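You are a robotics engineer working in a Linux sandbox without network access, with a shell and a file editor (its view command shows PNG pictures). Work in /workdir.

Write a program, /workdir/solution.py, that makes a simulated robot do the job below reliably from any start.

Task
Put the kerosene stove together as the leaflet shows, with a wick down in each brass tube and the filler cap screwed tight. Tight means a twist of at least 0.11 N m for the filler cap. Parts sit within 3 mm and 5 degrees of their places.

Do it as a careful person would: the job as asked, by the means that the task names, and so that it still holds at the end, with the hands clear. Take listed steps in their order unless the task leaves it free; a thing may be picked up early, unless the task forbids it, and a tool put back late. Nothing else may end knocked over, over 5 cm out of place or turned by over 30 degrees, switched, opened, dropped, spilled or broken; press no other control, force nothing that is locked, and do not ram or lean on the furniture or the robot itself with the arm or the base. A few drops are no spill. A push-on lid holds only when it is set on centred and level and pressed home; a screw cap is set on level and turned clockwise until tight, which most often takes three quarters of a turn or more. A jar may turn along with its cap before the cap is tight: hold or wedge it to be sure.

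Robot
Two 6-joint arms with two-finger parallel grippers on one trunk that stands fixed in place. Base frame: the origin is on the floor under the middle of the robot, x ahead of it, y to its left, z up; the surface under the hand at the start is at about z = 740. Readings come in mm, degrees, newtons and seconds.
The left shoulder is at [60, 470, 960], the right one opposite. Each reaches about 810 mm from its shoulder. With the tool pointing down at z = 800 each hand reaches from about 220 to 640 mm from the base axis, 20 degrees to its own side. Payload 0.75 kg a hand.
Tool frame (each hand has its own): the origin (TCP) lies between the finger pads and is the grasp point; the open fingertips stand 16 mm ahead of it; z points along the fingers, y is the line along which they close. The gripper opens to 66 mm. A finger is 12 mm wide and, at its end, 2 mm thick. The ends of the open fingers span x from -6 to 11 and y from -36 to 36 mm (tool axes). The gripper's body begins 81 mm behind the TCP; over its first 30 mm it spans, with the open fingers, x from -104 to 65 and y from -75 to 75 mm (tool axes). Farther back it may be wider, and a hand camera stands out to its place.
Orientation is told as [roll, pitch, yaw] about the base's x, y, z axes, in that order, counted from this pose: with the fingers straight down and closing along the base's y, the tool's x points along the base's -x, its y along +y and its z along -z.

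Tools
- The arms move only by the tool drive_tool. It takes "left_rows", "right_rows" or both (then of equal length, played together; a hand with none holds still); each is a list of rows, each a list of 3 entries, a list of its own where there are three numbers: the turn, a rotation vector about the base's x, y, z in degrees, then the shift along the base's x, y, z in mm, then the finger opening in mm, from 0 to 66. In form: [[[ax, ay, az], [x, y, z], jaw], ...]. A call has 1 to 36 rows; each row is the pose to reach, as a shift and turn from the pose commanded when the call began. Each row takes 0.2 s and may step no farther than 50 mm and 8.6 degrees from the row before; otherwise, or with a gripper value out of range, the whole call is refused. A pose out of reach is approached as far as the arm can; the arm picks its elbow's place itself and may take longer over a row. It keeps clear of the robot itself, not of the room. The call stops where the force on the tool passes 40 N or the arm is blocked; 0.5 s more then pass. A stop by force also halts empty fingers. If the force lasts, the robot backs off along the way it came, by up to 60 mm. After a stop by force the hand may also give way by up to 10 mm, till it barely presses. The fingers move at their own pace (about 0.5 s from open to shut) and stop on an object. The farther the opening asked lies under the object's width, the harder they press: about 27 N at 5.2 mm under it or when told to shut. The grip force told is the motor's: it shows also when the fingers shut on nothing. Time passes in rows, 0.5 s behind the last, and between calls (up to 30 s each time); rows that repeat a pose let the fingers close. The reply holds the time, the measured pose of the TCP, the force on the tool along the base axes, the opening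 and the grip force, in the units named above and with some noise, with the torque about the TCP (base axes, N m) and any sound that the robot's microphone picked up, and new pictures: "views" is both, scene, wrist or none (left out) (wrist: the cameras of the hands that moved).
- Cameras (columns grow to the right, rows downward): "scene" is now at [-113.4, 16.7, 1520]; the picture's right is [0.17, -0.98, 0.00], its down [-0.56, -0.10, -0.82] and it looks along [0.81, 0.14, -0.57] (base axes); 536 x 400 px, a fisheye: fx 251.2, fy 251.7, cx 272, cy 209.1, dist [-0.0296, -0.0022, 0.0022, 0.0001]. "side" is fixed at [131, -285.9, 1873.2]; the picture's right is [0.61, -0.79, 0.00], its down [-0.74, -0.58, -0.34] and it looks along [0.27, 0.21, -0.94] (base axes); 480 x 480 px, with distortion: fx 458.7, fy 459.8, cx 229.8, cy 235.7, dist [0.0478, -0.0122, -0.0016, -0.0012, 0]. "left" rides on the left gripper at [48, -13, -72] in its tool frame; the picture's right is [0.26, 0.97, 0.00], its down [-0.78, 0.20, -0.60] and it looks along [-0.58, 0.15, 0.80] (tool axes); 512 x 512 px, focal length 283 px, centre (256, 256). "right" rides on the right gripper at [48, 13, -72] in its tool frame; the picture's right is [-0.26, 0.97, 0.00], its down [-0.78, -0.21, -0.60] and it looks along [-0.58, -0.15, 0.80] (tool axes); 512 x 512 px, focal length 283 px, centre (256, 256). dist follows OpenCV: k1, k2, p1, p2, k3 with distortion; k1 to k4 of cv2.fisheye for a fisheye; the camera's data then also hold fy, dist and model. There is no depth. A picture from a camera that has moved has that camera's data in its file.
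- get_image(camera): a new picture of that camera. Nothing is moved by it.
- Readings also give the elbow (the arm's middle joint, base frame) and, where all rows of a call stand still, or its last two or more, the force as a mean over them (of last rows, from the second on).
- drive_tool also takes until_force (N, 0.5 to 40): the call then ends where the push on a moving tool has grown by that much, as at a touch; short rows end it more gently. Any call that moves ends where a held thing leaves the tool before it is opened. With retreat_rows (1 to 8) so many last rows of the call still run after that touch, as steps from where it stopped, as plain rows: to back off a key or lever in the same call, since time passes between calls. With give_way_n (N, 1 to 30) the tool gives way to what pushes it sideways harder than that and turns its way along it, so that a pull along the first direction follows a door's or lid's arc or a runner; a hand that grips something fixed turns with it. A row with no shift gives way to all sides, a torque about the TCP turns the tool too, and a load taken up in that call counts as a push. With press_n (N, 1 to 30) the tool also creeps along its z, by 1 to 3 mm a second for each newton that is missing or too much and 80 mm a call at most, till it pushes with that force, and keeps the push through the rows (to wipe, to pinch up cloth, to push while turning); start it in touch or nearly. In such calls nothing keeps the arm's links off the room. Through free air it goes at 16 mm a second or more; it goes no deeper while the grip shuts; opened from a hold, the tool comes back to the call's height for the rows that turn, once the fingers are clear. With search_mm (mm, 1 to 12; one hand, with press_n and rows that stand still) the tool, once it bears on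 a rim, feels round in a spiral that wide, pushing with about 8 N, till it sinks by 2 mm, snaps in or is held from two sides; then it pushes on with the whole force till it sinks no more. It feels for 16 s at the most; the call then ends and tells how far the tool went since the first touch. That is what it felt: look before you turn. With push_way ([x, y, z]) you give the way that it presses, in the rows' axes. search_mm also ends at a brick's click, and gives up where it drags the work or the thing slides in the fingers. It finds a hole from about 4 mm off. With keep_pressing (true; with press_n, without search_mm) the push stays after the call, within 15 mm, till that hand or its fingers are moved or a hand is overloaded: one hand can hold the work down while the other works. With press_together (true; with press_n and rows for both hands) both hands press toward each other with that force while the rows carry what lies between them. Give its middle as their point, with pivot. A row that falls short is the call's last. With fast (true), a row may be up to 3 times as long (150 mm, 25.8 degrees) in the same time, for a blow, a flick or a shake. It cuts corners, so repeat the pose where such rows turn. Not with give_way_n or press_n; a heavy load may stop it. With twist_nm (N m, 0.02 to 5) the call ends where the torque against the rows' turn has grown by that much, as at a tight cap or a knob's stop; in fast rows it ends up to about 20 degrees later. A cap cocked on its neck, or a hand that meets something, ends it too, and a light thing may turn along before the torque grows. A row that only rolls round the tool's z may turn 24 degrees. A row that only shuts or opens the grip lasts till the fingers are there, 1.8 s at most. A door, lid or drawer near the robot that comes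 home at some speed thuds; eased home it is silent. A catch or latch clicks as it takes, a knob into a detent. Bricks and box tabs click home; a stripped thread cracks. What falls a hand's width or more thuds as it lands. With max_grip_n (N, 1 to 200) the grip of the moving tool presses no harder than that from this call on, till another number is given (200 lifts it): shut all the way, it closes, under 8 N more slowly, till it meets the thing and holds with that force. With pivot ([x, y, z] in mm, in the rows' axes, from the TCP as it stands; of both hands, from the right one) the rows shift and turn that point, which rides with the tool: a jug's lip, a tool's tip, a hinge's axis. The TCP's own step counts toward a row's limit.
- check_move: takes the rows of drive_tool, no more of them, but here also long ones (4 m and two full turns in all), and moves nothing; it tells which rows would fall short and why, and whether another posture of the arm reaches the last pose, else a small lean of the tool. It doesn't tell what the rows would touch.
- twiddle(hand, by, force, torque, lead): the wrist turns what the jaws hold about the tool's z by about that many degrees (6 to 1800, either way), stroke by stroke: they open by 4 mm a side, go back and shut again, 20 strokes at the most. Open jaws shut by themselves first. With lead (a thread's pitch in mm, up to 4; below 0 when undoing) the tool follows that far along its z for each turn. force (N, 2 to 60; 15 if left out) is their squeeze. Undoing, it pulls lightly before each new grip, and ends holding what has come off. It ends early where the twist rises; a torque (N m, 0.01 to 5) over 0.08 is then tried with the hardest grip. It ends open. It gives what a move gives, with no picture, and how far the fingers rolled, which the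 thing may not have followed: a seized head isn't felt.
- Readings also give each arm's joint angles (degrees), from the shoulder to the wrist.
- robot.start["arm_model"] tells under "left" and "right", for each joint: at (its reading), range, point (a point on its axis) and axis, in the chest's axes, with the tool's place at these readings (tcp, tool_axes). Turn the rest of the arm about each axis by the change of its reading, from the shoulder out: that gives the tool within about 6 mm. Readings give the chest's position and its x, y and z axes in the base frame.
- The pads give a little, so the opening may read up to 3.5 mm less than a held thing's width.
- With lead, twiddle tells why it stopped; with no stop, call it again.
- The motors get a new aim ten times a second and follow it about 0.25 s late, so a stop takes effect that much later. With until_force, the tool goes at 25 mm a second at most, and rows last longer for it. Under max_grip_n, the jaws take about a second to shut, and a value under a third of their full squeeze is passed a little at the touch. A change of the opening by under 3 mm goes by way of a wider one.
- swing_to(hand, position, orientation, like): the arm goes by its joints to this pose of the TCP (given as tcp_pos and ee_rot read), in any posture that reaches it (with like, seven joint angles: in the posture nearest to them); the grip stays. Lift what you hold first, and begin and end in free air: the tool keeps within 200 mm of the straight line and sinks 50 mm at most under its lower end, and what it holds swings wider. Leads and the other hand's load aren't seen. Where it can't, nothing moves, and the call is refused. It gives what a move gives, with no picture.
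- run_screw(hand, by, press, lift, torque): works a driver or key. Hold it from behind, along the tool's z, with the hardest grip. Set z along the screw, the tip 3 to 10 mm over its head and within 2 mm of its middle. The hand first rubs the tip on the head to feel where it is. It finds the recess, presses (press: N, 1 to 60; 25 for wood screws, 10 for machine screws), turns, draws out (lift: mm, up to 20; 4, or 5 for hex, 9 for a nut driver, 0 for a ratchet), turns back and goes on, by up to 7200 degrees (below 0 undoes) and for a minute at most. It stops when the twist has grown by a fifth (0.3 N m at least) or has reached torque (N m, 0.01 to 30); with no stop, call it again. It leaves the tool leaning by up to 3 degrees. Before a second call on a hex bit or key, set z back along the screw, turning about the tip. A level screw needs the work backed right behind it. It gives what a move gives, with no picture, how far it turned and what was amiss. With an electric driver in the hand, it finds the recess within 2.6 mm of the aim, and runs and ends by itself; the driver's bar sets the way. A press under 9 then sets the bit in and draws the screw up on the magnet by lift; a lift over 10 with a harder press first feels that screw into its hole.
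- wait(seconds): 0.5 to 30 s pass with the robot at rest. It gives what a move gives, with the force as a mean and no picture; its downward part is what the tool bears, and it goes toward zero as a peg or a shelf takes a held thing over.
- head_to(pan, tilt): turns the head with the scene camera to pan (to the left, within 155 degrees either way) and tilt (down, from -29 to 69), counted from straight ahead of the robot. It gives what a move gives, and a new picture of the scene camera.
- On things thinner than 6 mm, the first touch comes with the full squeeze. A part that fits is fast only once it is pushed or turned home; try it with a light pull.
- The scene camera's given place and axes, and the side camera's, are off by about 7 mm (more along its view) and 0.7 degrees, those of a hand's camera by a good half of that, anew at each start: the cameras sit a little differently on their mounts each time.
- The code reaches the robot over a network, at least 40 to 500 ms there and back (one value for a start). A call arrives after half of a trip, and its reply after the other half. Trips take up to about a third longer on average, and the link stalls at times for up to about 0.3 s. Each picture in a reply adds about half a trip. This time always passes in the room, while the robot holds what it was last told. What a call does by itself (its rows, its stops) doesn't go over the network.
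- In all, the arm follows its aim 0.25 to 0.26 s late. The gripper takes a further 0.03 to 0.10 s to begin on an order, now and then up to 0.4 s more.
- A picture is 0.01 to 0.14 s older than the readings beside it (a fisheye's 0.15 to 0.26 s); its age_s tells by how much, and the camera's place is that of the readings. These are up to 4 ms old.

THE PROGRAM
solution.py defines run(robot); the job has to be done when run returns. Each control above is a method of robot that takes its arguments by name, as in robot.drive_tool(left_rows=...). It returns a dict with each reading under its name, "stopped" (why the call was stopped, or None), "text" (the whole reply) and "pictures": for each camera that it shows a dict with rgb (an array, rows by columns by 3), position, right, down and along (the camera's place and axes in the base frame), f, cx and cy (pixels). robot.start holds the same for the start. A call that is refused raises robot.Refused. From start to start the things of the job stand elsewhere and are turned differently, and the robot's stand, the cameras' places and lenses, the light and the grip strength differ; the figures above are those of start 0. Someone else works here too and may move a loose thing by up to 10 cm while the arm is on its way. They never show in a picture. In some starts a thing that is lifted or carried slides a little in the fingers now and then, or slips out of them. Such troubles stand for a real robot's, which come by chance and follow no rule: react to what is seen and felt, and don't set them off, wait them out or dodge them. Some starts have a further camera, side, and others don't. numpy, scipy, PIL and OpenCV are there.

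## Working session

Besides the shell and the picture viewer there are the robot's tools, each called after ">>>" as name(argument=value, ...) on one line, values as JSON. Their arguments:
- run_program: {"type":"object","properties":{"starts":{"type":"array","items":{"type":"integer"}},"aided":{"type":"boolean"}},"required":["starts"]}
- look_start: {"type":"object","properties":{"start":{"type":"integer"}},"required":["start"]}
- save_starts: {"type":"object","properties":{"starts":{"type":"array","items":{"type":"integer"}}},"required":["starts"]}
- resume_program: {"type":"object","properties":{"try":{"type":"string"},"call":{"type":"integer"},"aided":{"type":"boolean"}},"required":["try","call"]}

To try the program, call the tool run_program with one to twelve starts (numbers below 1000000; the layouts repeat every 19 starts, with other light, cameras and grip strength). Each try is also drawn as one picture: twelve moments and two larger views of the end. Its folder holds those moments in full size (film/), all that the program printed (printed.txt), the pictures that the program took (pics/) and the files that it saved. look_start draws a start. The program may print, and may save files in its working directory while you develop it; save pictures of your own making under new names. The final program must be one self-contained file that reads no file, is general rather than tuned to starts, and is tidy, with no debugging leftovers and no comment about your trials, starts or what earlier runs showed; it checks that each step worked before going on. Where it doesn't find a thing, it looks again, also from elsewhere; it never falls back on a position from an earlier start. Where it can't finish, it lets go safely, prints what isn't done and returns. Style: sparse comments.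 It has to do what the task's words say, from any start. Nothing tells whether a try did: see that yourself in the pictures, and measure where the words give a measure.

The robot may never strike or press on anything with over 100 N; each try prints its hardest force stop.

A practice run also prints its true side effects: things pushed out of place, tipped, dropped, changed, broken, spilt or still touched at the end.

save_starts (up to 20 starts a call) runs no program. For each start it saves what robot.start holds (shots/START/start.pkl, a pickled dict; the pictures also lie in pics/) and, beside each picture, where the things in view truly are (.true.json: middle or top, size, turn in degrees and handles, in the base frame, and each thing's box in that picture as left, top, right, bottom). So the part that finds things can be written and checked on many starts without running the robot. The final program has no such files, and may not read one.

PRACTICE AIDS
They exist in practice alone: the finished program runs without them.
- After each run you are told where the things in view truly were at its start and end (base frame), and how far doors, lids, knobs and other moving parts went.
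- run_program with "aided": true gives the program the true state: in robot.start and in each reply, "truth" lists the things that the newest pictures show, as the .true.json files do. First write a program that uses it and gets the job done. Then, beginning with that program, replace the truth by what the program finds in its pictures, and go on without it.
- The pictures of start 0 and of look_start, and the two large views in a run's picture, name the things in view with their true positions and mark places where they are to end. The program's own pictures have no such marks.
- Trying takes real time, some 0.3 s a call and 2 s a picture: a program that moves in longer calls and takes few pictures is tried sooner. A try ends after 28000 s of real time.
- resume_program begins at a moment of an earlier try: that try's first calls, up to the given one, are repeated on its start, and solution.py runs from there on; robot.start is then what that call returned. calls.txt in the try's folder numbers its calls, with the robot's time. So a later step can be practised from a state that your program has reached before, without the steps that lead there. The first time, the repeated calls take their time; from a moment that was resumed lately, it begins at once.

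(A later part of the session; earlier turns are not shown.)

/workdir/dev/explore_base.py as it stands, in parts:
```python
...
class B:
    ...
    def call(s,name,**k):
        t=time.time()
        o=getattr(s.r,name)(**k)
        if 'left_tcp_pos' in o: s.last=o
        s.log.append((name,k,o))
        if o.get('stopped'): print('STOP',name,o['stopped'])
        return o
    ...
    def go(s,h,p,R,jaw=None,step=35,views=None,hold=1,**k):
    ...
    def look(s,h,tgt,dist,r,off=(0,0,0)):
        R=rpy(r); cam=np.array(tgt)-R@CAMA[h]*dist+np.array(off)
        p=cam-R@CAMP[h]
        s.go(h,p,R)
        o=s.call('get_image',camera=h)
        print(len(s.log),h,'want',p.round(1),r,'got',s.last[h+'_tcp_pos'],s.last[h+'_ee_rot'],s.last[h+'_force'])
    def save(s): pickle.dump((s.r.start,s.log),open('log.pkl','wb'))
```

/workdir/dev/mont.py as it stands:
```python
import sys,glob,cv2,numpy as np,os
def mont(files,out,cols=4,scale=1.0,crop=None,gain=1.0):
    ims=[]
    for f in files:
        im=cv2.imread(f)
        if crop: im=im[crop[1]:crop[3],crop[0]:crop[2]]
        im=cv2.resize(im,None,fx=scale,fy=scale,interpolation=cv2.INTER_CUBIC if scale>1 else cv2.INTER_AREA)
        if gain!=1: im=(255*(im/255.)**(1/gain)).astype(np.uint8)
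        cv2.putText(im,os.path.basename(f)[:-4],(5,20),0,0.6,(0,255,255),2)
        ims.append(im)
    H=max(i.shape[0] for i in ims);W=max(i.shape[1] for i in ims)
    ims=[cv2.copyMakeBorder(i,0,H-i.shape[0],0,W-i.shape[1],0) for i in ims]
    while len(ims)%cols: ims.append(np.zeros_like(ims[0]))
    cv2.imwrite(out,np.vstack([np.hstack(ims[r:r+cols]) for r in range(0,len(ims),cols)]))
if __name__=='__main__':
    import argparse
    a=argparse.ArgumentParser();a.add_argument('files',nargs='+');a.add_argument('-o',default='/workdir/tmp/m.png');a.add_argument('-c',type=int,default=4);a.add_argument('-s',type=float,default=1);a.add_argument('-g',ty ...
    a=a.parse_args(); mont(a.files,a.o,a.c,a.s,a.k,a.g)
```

View /workdir/tmp/m.png

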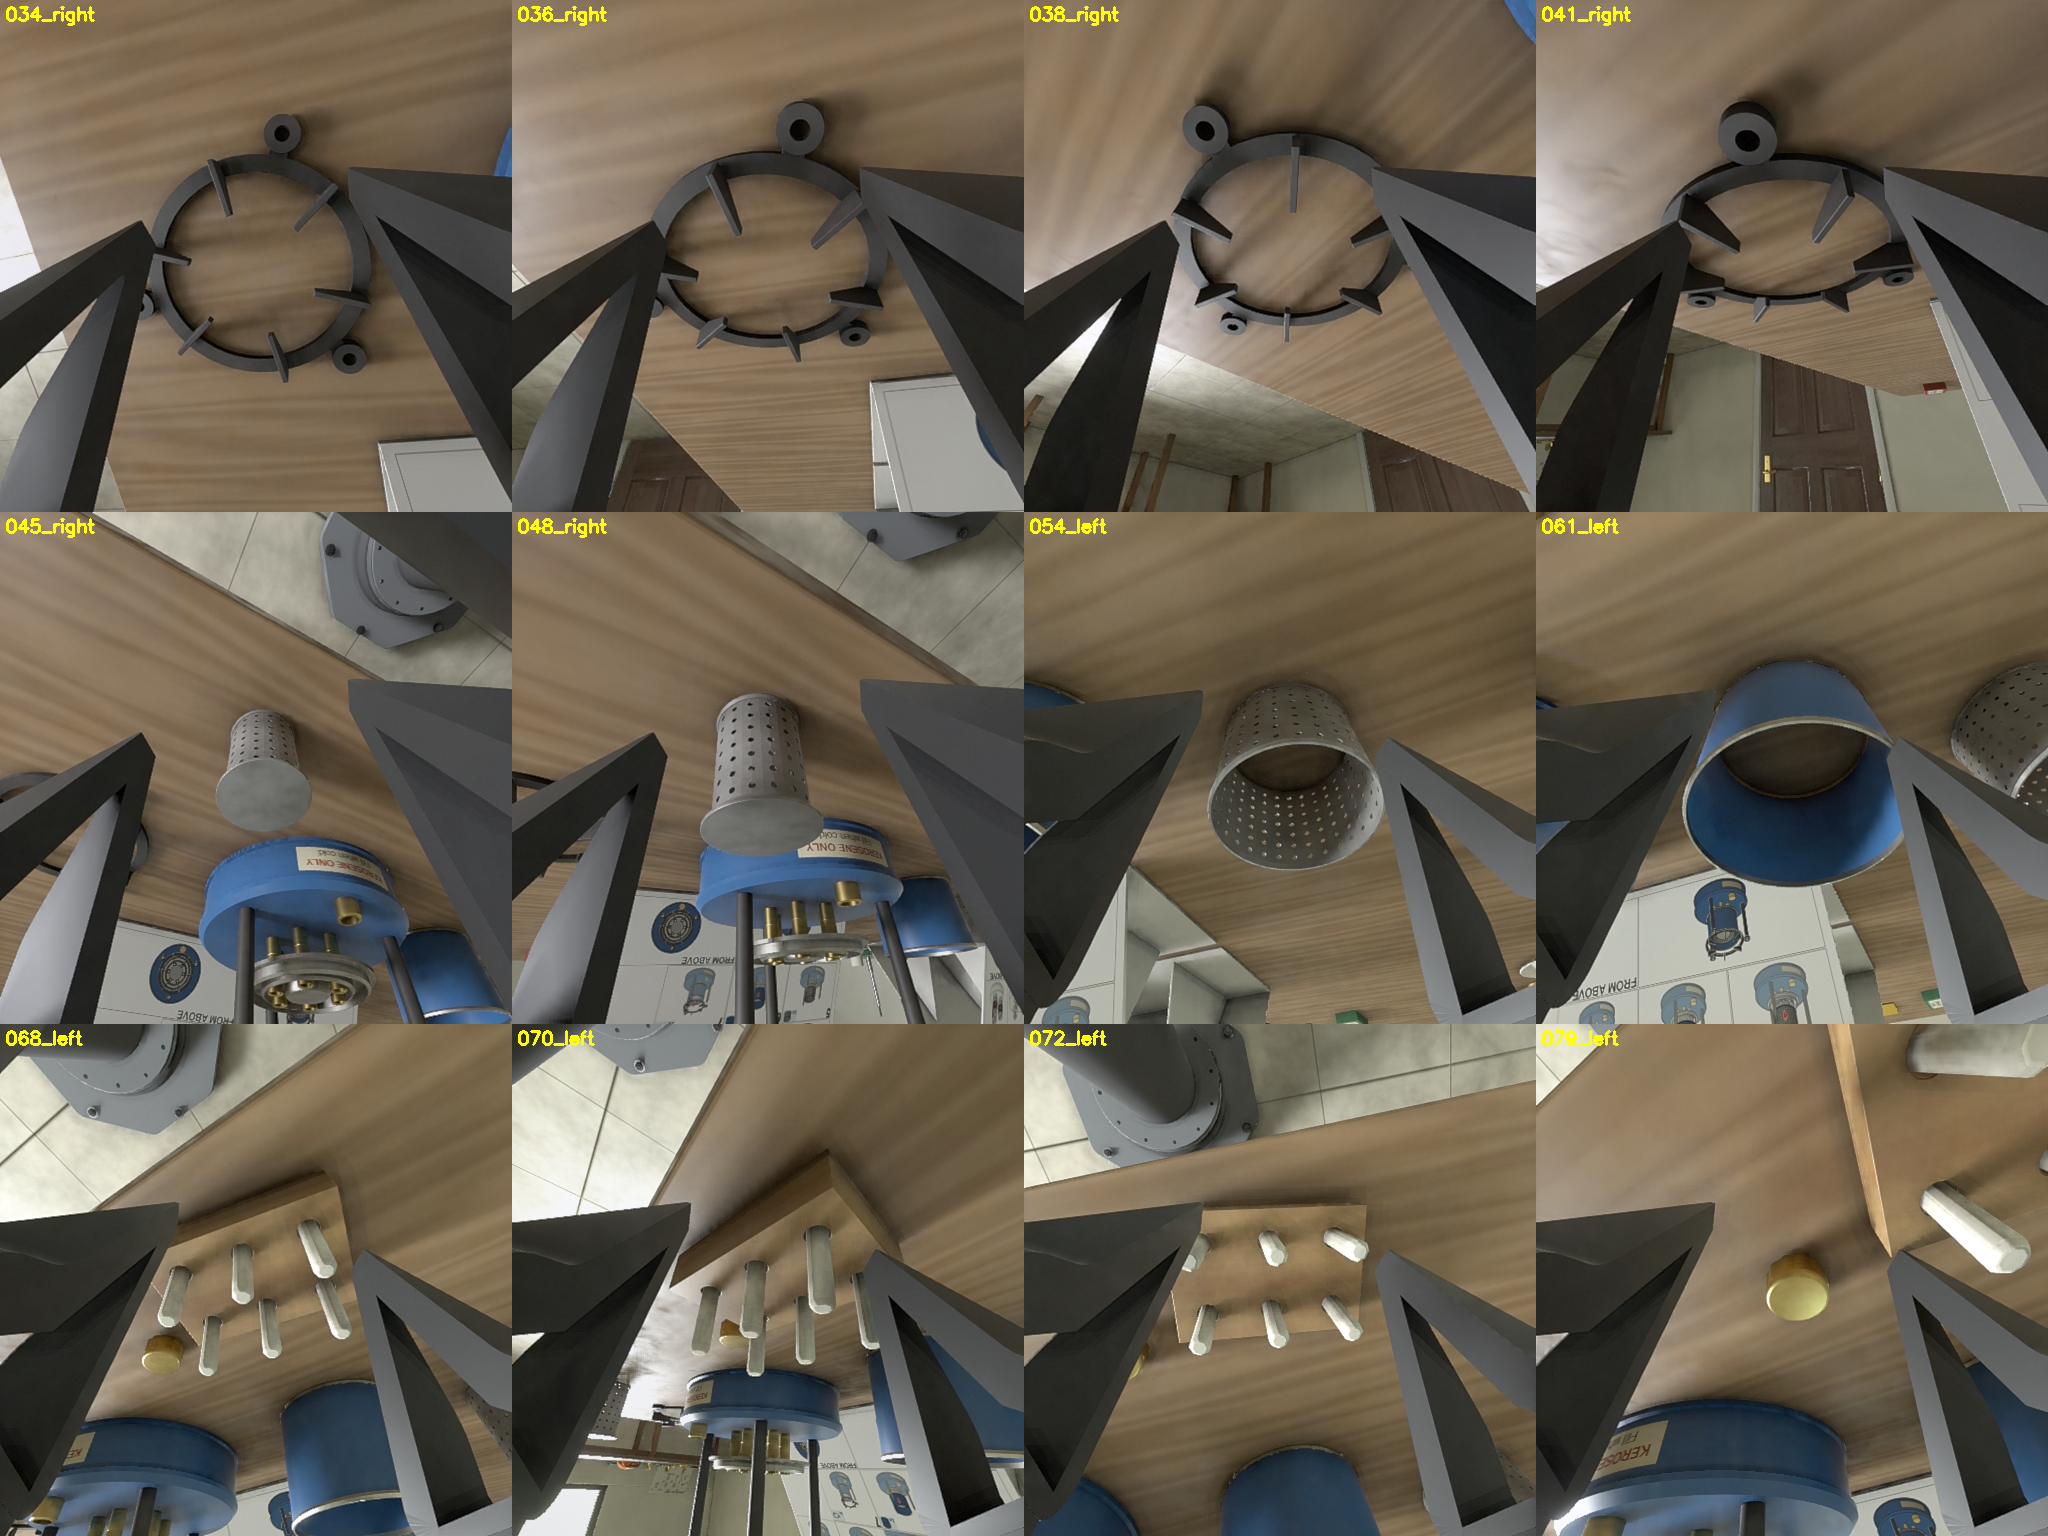

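```bash
cd /workdir; python3 - <<'E'
import cv2,numpy as np
P='runs/003_start0/pics/'
def cr(f,x0,y0,x1,y1,s,rot=False):
    im=cv2.imread(P+f)[y0:y1,x0:x1]
    if rot: im=im[::-1,::-1]
    im=(255*(im/255.)**0.75).astype(np.uint8)
    return cv2.resize(im,None,fx=s,fy=s,interpolation=cv2.INTER_CUBIC)
a=cr('020_right.png',120,90,390,330,4)
b=cr('027_right.png',120,80,390,320,4,True)
cv2.imwrite('tmp/m.png',np.hstack([a,b]))
E
```

```text
(no output)
```

View /workdir/tmp/m.png

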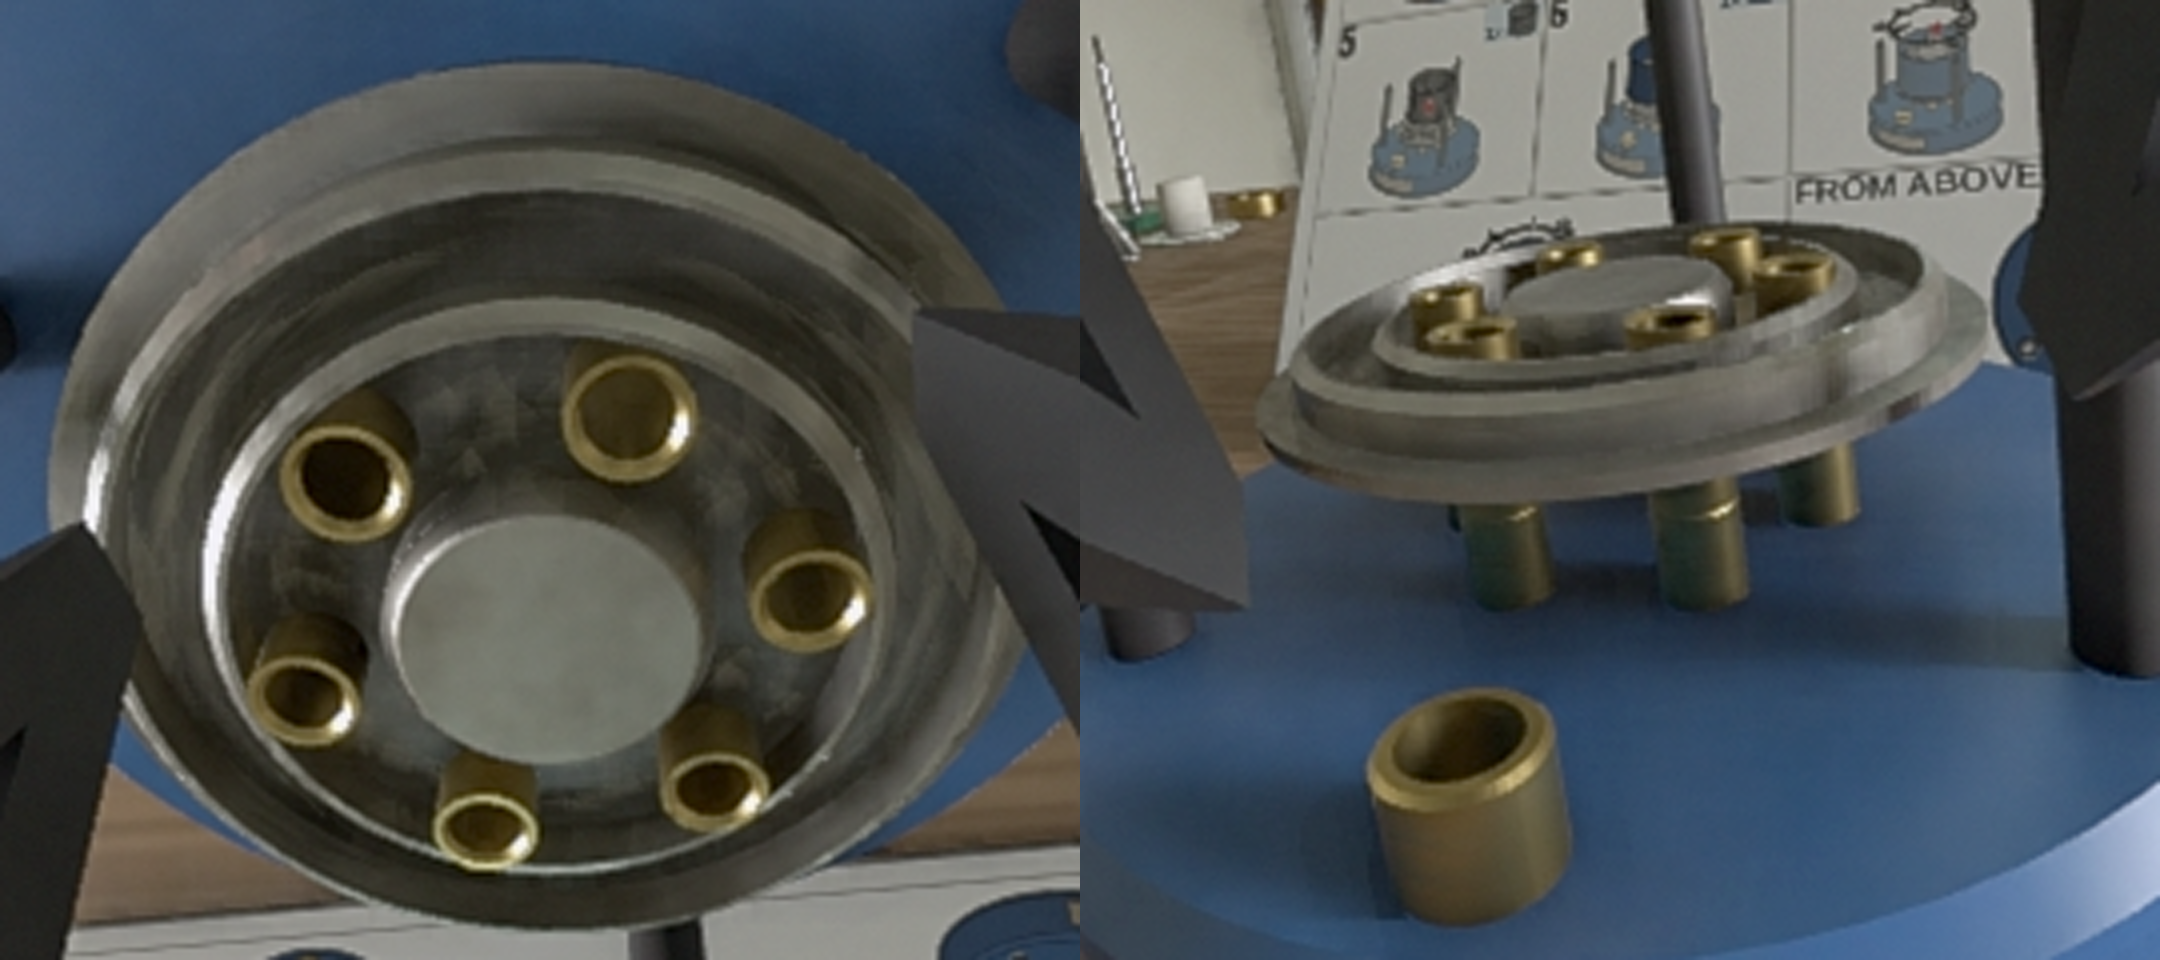

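```bash
cd /workdir; cat > dev/util.py <<'E'
import numpy as np, cv2, json, pickle, glob, os
from scipy.spatial.transform import Rotation as Rot
def loadpic(path):
    d=json.load(open(path[:-4]+'.json')); d={k:(np.array(v) if isinstance(v,list) else v) for k,v in d.items()}
    d['rgb']=cv2.imread(path)[:,:,::-1].copy(); return d
def camT(p):
    T=np.eye(4); R=np.c_[p['right'],p['down'],p['along']]; u,_,v=np.linalg.svd(R); T[:3,:3]=u@v; T[:3,3]=p['position']; return T
def se3(v):
    T=np.eye(4); T[:3,:3]=Rot.from_rotvec(v[:3],degrees=True).as_matrix(); T[:3,3]=v[3:]; return T
def tf(T,P): return P@T[:3,:3].T+T[:3,3]
def proj(T,P,f=283.4):
    Q=tf(np.linalg.inv(T),P); return Q[...,:2]/Q[...,2:]*f+255.5
E
cat > dev/ba0.py <<'E'
from util import *
from scipy.optimize import least_squares
P='/workdir/runs/003_start0/pics/'
obs={'003':((0,0),[(230,233),(270,222),(301,246),(291,276),(255,285),(225,265),(222,139),(300,428)]),
'005':((512,0),[(746,242),(792,230),(827,261),(816,302),(772,313),(740,285),(748,151)]),
'008':((1024,0),[(1281,232),(1320,244),(1325,281),(1294,302),(1259,288),(1251,254),(1328,158),(1235,447),(1148,224)]),
'010':((1536,0),[(1761,230),(1801,230),(1816,261),(1795,289),(1762,289),(1742,261),(1868,203),(1772,173),(1896,398)]),
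'015':((512,512),[(756,727),(796,729),(814,764),(792,790),(753,787),(737,758),(691,691),(779,677),(888,907)]),
'013':((0,512),[(242,731),(279,721),(309,746),(299,779),(263,788),(235,765),(240,646),(302,927)]),
'017':((1024,512),[(1245,743),(1298,728),(1339,759),(1326,798),(1280,810),(1240,785),(1234,616),(1345,1010)]),
'020':((1536,512),[(1742,722),(1813,706),(1859,749),(1835,799),(1777,809),(1732,775),(1741,549)]),
'029':((1536,1024),[(1781,1270),(1813,1273),(1823,1294),(1804,1311),(1773,1309),(1763,1288),(1813,1197),(1686,1347),(1777,1426),(1918,1368)]),
}
Tt=se3([0,0,-84-90,490,-139,740])
def model(s):
    rt,zt,rn,zn,rp=s
    a=np.radians(30+60*np.arange(6)); b=np.radians([60,180,300])
    return np.r_[np.c_[rt*np.cos(a),rt*np.sin(a),zt+0*a],[[rn,0,zn]],np.c_[rp*np.cos(b),rp*np.sin(b),202+0*b]]
s0=np.array([34,110,88,80,88.])
keys=list(obs); T0=[np.linalg.inv(Tt)@camT(loadpic(P+k+'_right.png')) for k in keys]
U=[np.array(obs[k][1])-obs[k][0] for k in keys]
idx=[]
for T,u in zip(T0,U):
    m=proj(T,model(s0)); sh=u[:6].mean(0)-m[:6].mean(0)
    idx.append(np.linalg.norm(u[:,None]-(m+sh)[None],axis=2).argmin(1)); print(sh.round(1),idx[-1])
def res(x):
    r=[]
    for i,(T,u) in enumerate(zip(T0,U)):
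        v=x[5+6*i:11+6*i]
        r+=[(proj(T@se3(v),model(x[:5]))[idx[i]]-u).ravel(), v[:3]/4, v[3:]/8]
    return np.concatenate(r)
o=least_squares(res,np.r_[s0,np.zeros(6*len(keys))])
print(o.x[:5],np.sqrt(np.mean(o.fun**2))); print(o.x[5:].reshape(-1,6).round(1))
pickle.dump({k:T@se3(o.x[5+6*i:11+6*i]) for i,(k,T) in enumerate(zip(keys,T0))},open('/workdir/tmp/ba0.pkl','wb'))
E
cd dev; python3 ba0.py
```

```text
[  2.1 -10. ] [0 5 4 3 2 1 6 8]
[15.4 10.3] [0 5 4 3 2 1 6]
[ 3.6 -1.2] [0 5 4 3 2 1 6 8 7]
[-2.4  3.2] [1 0 5 4 3 2 6 7 9]
[  4.  -10.7] [5 4 3 2 1 0 6 9 8]
[ 3.9 -7.2] [0 5 4 3 2 1 6 8]
[  0.7 -10.5] [0 5 4 3 2 1 6 8]
[  0.2 -11.4] [0 5 4 3 2 1 6]
[ 1.4 -6.4] [0 5 4 3 2 1 6 7 8 9]
[35.67383308 97.05147946 96.89953875 62.98405849 96.8800805 ] 0.6764377118245991
[[-0.7 -1.  -1.6  2.5 -2.2  0.9]
 [ 1.9 -2.  -1.8 -3.3 -4.8 12.4]
 [ 0.9 -1.5 -1.3  3.8 -0.6 -1.7]
 [ 1.7  1.  -1.2 -2.  -1.1 -1.5]
 [-1.6  0.  -0.5 -3.2 -3.5  2. ]
 [-0.5 -0.4 -1.5 -0.7 -1.1  1.1]
 [-0.9 -0.5 -1.7  0.9 -3.6  4.1]
 [ 0.2 -0.9 -1.7  2.2 -1.3  6.7]
 [-0.1 -0.3 -1.8 -1.1 -4.3 -5.4]]
```

```bash
cd /workdir/dev; cat > hough.py <<'E'
from util import *
from scipy import ndimage as ndi
def hough(views,rs,zs,centres=[(0,0)],n=90,sig=0.7):
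    H=np.zeros((len(zs),len(rs))); W=np.zeros_like(H)
    a=np.arange(n)*2*np.pi/n
    for im,T,mask in views:
        g=np.sqrt(im.astype(np.float32)/255)
        gx=ndi.gaussian_filter(g,(sig,sig,0),order=(0,1,0)); gy=ndi.gaussian_filter(g,(sig,sig,0),order=(1,0,0))
        for c in centres:
          for i,z in enumerate(zs):
            P=np.stack([c[0]+rs[:,None]*np.cos(a),c[1]+rs[:,None]*np.sin(a),z+0*rs[:,None]*a],-1)
            u=proj(T,P); t=np.roll(u,-1,1)-np.roll(u,1,1); t/=np.linalg.norm(t,axis=-1,keepdims=True)+1e-9
            ux,uy=u[...,0].astype(np.float32),u[...,1].astype(np.float32)
            X=cv2.remap(gx,ux,uy,1);Y=cv2.remap(gy,ux,uy,1); m=cv2.remap(mask,ux,uy,0)
            e=np.linalg.norm(X*t[...,1:]-Y*t[...,:1],axis=-1)-np.linalg.norm(X*t[...,:1]+Y*t[...,1:],axis=-1)
            H[i]+=(np.minimum(e,0.05)*m).sum(1); W[i]+=m.sum(1)
    return H/(W+20)
def fmask(hand):
    m=np.ones((512,512),np.float32)
    cv2.fillPoly(m,[np.array([(0,285),(143,214),(160,240),(100,512),(0,512)]),np.array([(343,162),(512,170),(512,500),(343,205)])],0)
    return m if hand=='right' else m[:,::-1].copy()
def show(H,rs,zs,out,s=3,step=10):
    im=cv2.resize((255*np.clip(H/H.max(),0,1)**1.5).astype(np.uint8)[::-1],None,fx=s,fy=s,interpolation=cv2.INTER_NEAREST); im=cv2.cvtColor(im,8)
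    pk=(H==ndi.maximum_filter(H,5))&(H>0.35*H.max())
    L=sorted([(H[i,j],rs[j],zs[i],i,j) for i,j in zip(*np.nonzero(pk))],reverse=True)[:28]
    for h,r,z,i,j in L:
        cv2.putText(im,f'{r:.1f},{z:.1f}',(j*s+4,(len(zs)-1-i)*s),0,0.4,(0,255,255),1)
    print([(round(float(r),1),round(float(z),1),round(float(h/H.max()),2)) for h,r,z,_,_ in L])
    cv2.imwrite(out,im)
if __name__=='__main__':
    Ts=pickle.load(open('/workdir/tmp/ba0.pkl','rb'));P='/workdir/runs/003_start0/pics/'
    V=[(loadpic(P+k+'_right.png')['rgb'],T,fmask('right')) for k,T in Ts.items()]
    rs=np.arange(10,130,0.5);zs=np.arange(-10,115,0.5)
    show(hough(V,rs,zs),rs,zs,'/workdir/tmp/m.png',4)
E
python3 hough.py
```

```text
[(59.5, 97.0, 1.0), (21.0, 98.5, 0.96), (70.5, 87.0, 0.94), (47.5, 95.0, 0.91), (45.0, 99.0, 0.89), (63.5, 94.5, 0.83), (63.0, 92.0, 0.82), (120.0, 41.0, 0.82), (113.5, 49.5, 0.7), (56.5, 85.5, 0.65), (61.5, 85.0, 0.62), (60.5, 79.0, 0.62), (59.0, 91.0, 0.61), (54.0, 104.5, 0.58), (69.5, 77.5, 0.58), (63.5, 75.5, 0.57), (51.5, 107.5, 0.55), (59.5, 73.5, 0.53), (67.0, 83.5, 0.53), (66.0, 80.5, 0.52), (47.0, 107.0, 0.51), (54.5, 109.0, 0.51), (66.0, 77.0, 0.51), (57.0, 77.0, 0.51), (52.5, 111.5, 0.51), (49.5, 110.5, 0.49), (49.5, 112.0, 0.49), (52.5, 86.0, 0.48)]
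```

View /workdir/tmp/m.png

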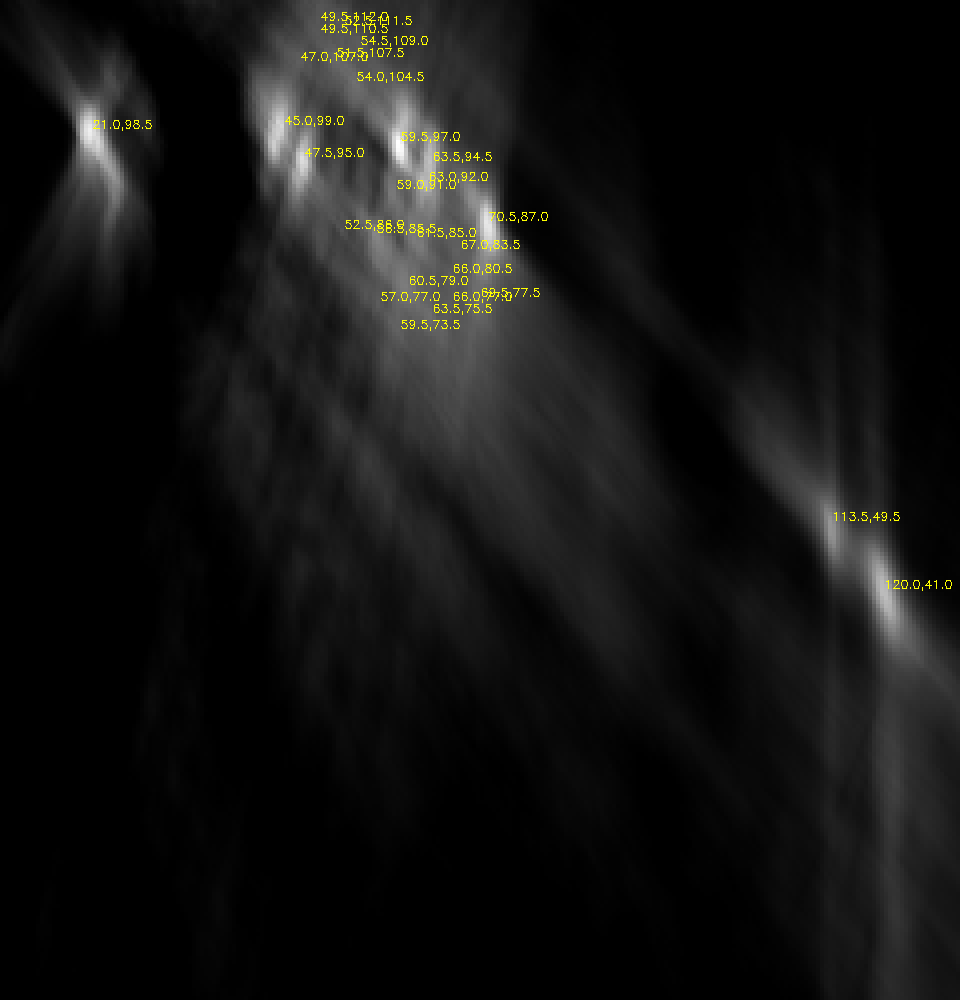

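```bash
cd /workdir/dev; cat > kin0.py <<'E'
from util import *
from scipy.optimize import least_squares
R0=np.diag([-1.,1,-1])
def rpy(r): return Rot.from_euler('xyz',r,degrees=True).as_matrix()@R0
st,log=pickle.load(open('/workdir/runs/003_start0/log.pkl','rb'))
def fk(h,q,a):
    s=1 if h=='right' else -1
    E=lambda ax,d:Rot.from_euler(ax,d,degrees=True).as_matrix()
    R=E('z',s*q[0])@E('y',q[1]); p=np.array([a[0],-s*a[1],a[2]])+R@[a[3],0,a[4]]
    e=p.copy()
    R=R@E('y',q[3]-90); p=p+R@[a[5],0,0]
    R=R@E('x',s*q[4])@E('y',q[5])@E('x',s*q[6]); p=p+R@[a[6],a[7]*s,a[8]]
    return R@np.array([[0,0,1],[0,1,0],[-1,0,0.]]),p,e
D=[(h,o) for n,k,o in log if n=='drive_tool' for h in('left','right') if h+'_rows' in k]
def res(a):
    r=[]
    for h,o in D:
        R,p,e=fk(h,o[h+'_joint angles'],a)
        r+=[p-o[h+'_tcp_pos'],e-o[h+'_elbow'],Rot.from_matrix(R@rpy(o[h+'_ee_rot']).T).as_rotvec(degrees=True)*5]
    return np.concatenate(r)
o=least_squares(res,[60,470,960,60,300,300,200,0,0]); print(o.x.round(2),o.fun.reshape(-1,9).std(0).round(2))
print(log[3][2]['text'])
print(log[3][2]['right_joint angles'])
E
python3 kin0.py
```

```text
[5.9890e+01 4.7035e+02 9.6004e+02 5.9680e+01 3.0001e+02 3.0000e+02
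 1.9971e+02 2.7000e-01 1.3000e-01] [0.21 0.27 0.27 1.67 1.52 1.39 0.29 0.22 0.24]
clock: 5.0
left_tcp_pos: [352.4, 327.9, 1050.5]
left_ee_rot: [-0.1, 0.2, -0.1]
left_force: [3.2, -1.7, -0.1]
left_torque: [-0.01, -0.03, 0.05]
left_opening: 65.8
left_grip_force: 0.1
left_joint angles: [25.8, -6.4, 0.0, 99.1, 0.2, 87.4, 25.6]
left_elbow: [83.1, 457.8, 1264.2]
right_tcp_pos: [442.6, -114.9, 975.6]
right_ee_rot: [0.3, 17.9, -0.1]
right_force: [-3.2, -2.9, -1.0]
right_torque: [0.02, -0.08, 0.02]
right_opening: 65.8
right_grip_force: 0.1
right_joint angles: [38.5, 54.5, 0.0, 20.1, 13.0, 118.8, 43.6]
right_elbow: [277.3, -297.9, 1088.3]
right hand out of reach, approached as far as the arm can: row 4 (row 4: the arm is stretched; short by 16.0 mm and 6.0 degrees)
right joints allow a turn about the tool's z of: [130.0, -220.0]
chest position: [0.0, -0.1, 959.9]
chest axes: [[1.0, 0.0, 0.0], [0.0, 1.0, 0.0], [0.0, 0.0, 1.0]]
head pan, tilt: [10.1, 34.5]
[38.5, 54.5, 0.0, 20.1, 13.0, 118.8, 43.6]
```

```bash
cd /workdir; cat dev/explore_base.py > solution.py; cat >> solution.py <<'E'
def run(robot):
    b=B(robot)
    T={t['name']:np.array(t['centre']) for t in robot.start['truth']}
    c=T['stove tank']
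    rng=np.random.default_rng(0)
    b.go('right',[300,-200,1020],rpy([0,0,0]))
    # gripper from outside
    b.go('left',[330,60,1000],rpy([0,0,-60]))
    for ry in (-60,-10,40,-110,-160):
        b.call('swing_to',hand='left',position=[330,60,1000],orientation=[0,0,ry])
        b.look('right',[330,60,1090],300,[0,-55,90])
    b.call('swing_to',hand='left',position=[330,60,1100],orientation=[0,-70,-60])
    b.look('right',[330,60,1100],280,[0,-75,90])
    b.call('swing_to',hand='left',position=[350,330,1000],orientation=[0,0,0])
    b.call('swing_to',hand='right',position=[330,-330,900],orientation=[0,20,0])
    for j in (66,55,44,33,22,11,0,66):
        b.call('drive_tool',right_rows=[[[0,0,0],[0,0,0],j]]*3,views='wrist')
    b.call('swing_to',hand='right',position=[330,-330,1000],orientation=[0,0,0])
    for p,r in (([450,-130,1000],[0,-15,40]),([330,-330,900],[0,0,0])):
        b.call('swing_to',hand='right',position=p,orientation=r)
        b.call('wait',seconds=1)
        x=np.zeros(3);R=np.eye(3)
        for i in range(50):
            s=[1,3,8,20][i%4]
            xn=x*0.7+rng.normal(size=3)*s*0.5; Rn=Rot.from_rotvec(Rot.from_matrix(R).as_rotvec(degrees=True)*0.7+rng.normal(size=3)*s*0.1,degrees=True).as_matrix()
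            w=Rot.from_matrix(Rn@R.T).as_rotvec(degrees=True); d=xn-x
            b.call('drive_tool',right_rows=[[(w*k/3).tolist(),(d*k/3).tolist(),66] for k in (1,2,3)])
            if i%5==0: b.call('wait',seconds=2)
            x,R=xn,Rn
    b.call('swing_to',hand='right',position=[330,-330,1000],orientation=[0,0,0])
    b.call('head_to',pan=0,tilt=50)
    b.save()
E
```

```text
(no output)
```

>>> run_program(starts=[0], aided=true)

```text
start 0: the program ran to its end; ended at 227 s after 157 calls; force stops 0; side effects: none; picture: runs/004_start0/film.png
truly, at the start (base frame, mm): stove tank middle [490.0, -139.0, 841.0], turned -84.0 degrees; stove wick middle [290.0, 169.0, 774.0], turned -100.0 degrees; stove wick middle [283.0, 134.0, 774.0], turned -100.0 degrees; stove wick middle [277.0, 98.0, 774.0], turned -100.0 degrees; stove wick middle [329.0, 162.0, 774.0], turned -100.0 degrees; stove wick middle [322.0, 127.0, 774.0], turned -100.0 degrees; stove wick middle [316.0, 91.0, 774.0], turned -100.0 degrees; narrow pierced sleeve middle [306.0, -282.0, 776.0], turned 105.0 degrees; wide pierced sleeve middle [571.0, 276.0, 778.0], turned 58.0 degrees; heat shield middle [520.0, 105.0, 786.0], turned -96.0 degrees; pan support middle [483.0, -401.0, 751.0], turned 66.0 degrees; filler cap middle [338.0, 27.0, 748.0], turned 170.0 degrees; wick block middle [303.0, 130.0, 753.0], turned -100.0 degrees; tube cap middle [344.0, 436.0, 755.0], turned -90.0 degrees; steaming tube middle [455.0, 510.0, 802.0], turned -90.0 degrees; steaming tube middle [560.0, 480.0, 802.0], turned -90.0 degrees
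truly, at the end (base frame, mm): stove tank middle [489.0, -141.0, 841.0], turned -83.0 degrees; stove wick middle [290.0, 169.0, 774.0], turned -100.0 degrees; stove wick middle [283.0, 134.0, 774.0], turned -100.0 degrees; stove wick middle [277.0, 98.0, 774.0], turned -100.0 degrees; stove wick middle [329.0, 162.0, 774.0], turned -100.0 degrees; stove wick middle [322.0, 127.0, 774.0], turned -100.0 degrees; stove wick middle [316.0, 91.0, 774.0], turned -100.0 degrees; narrow pierced sleeve middle [306.0, -282.0, 776.0], turned 105.0 degrees; wide pierced sleeve middle [571.0, 276.0, 778.0], turned 58.0 degrees; heat shield middle [520.0, 105.0, 786.0], turned -96.0 degrees; pan support middle [483.0, -401.0, 751.0], turned 66.0 degrees; filler cap middle [338.0, 27.0, 748.0], turned 170.0 degrees; tube cap middle [344.0, 436.0, 755.0], turned -90.0 degrees; steaming tube middle [455.0, 510.0, 802.0], turned -90.0 degrees; tube cap middle [332.0, 528.0, 755.0], turned -90.0 degrees; wick block middle [303.0, 130.0, 753.0], turned -100.0 degrees
5 right want [ 298.  -149.9 1083.1] [0, -55, 90] got [295.2, -152.4, 1084.5] [2.9, -55.1, 89.0] [-2.3, -0.4, -0.9]
8 right want [ 298.  -149.9 1083.1] [0, -55, 90] got [302.8, -150.7, 1085.4] [-0.1, -55.4, 89.8] [1.3, 0.0, -0.3]
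11 right want [ 298.  -149.9 1083.1] [0, -55, 90] got [299.3, -149.2, 1081.0] [-0.4, -54.7, 90.5] [2.4, 1.3, 0.9]
14 right want [ 298.  -149.9 1083.1] [0, -55, 90] got [298.3, -149.6, 1082.4] [0.3, -54.8, 89.5] [2.2, 1.3, 0.0]
17 right want [ 298.  -149.9 1083.1] [0, -55, 90] got [298.0, -149.6, 1082.2] [0.3, -54.8, 89.5] [3.0, 1.1, 0.1]
20 right want [ 301.  -116.4 1028.8] [0, -75, 90] got [300.6, -118.1, 1035.0] [-3.5, -75.6, 92.7] [0.1, -0.7, 1.3]
```

```bash
cd /workdir; ls runs; python3 dev/mont.py $(ls runs/004*/pics/*right.png | sed -n '2,7p') -g 1.6 -c 3 -s 1.3
```

```text
002_start16
003_start0
004_start0
```

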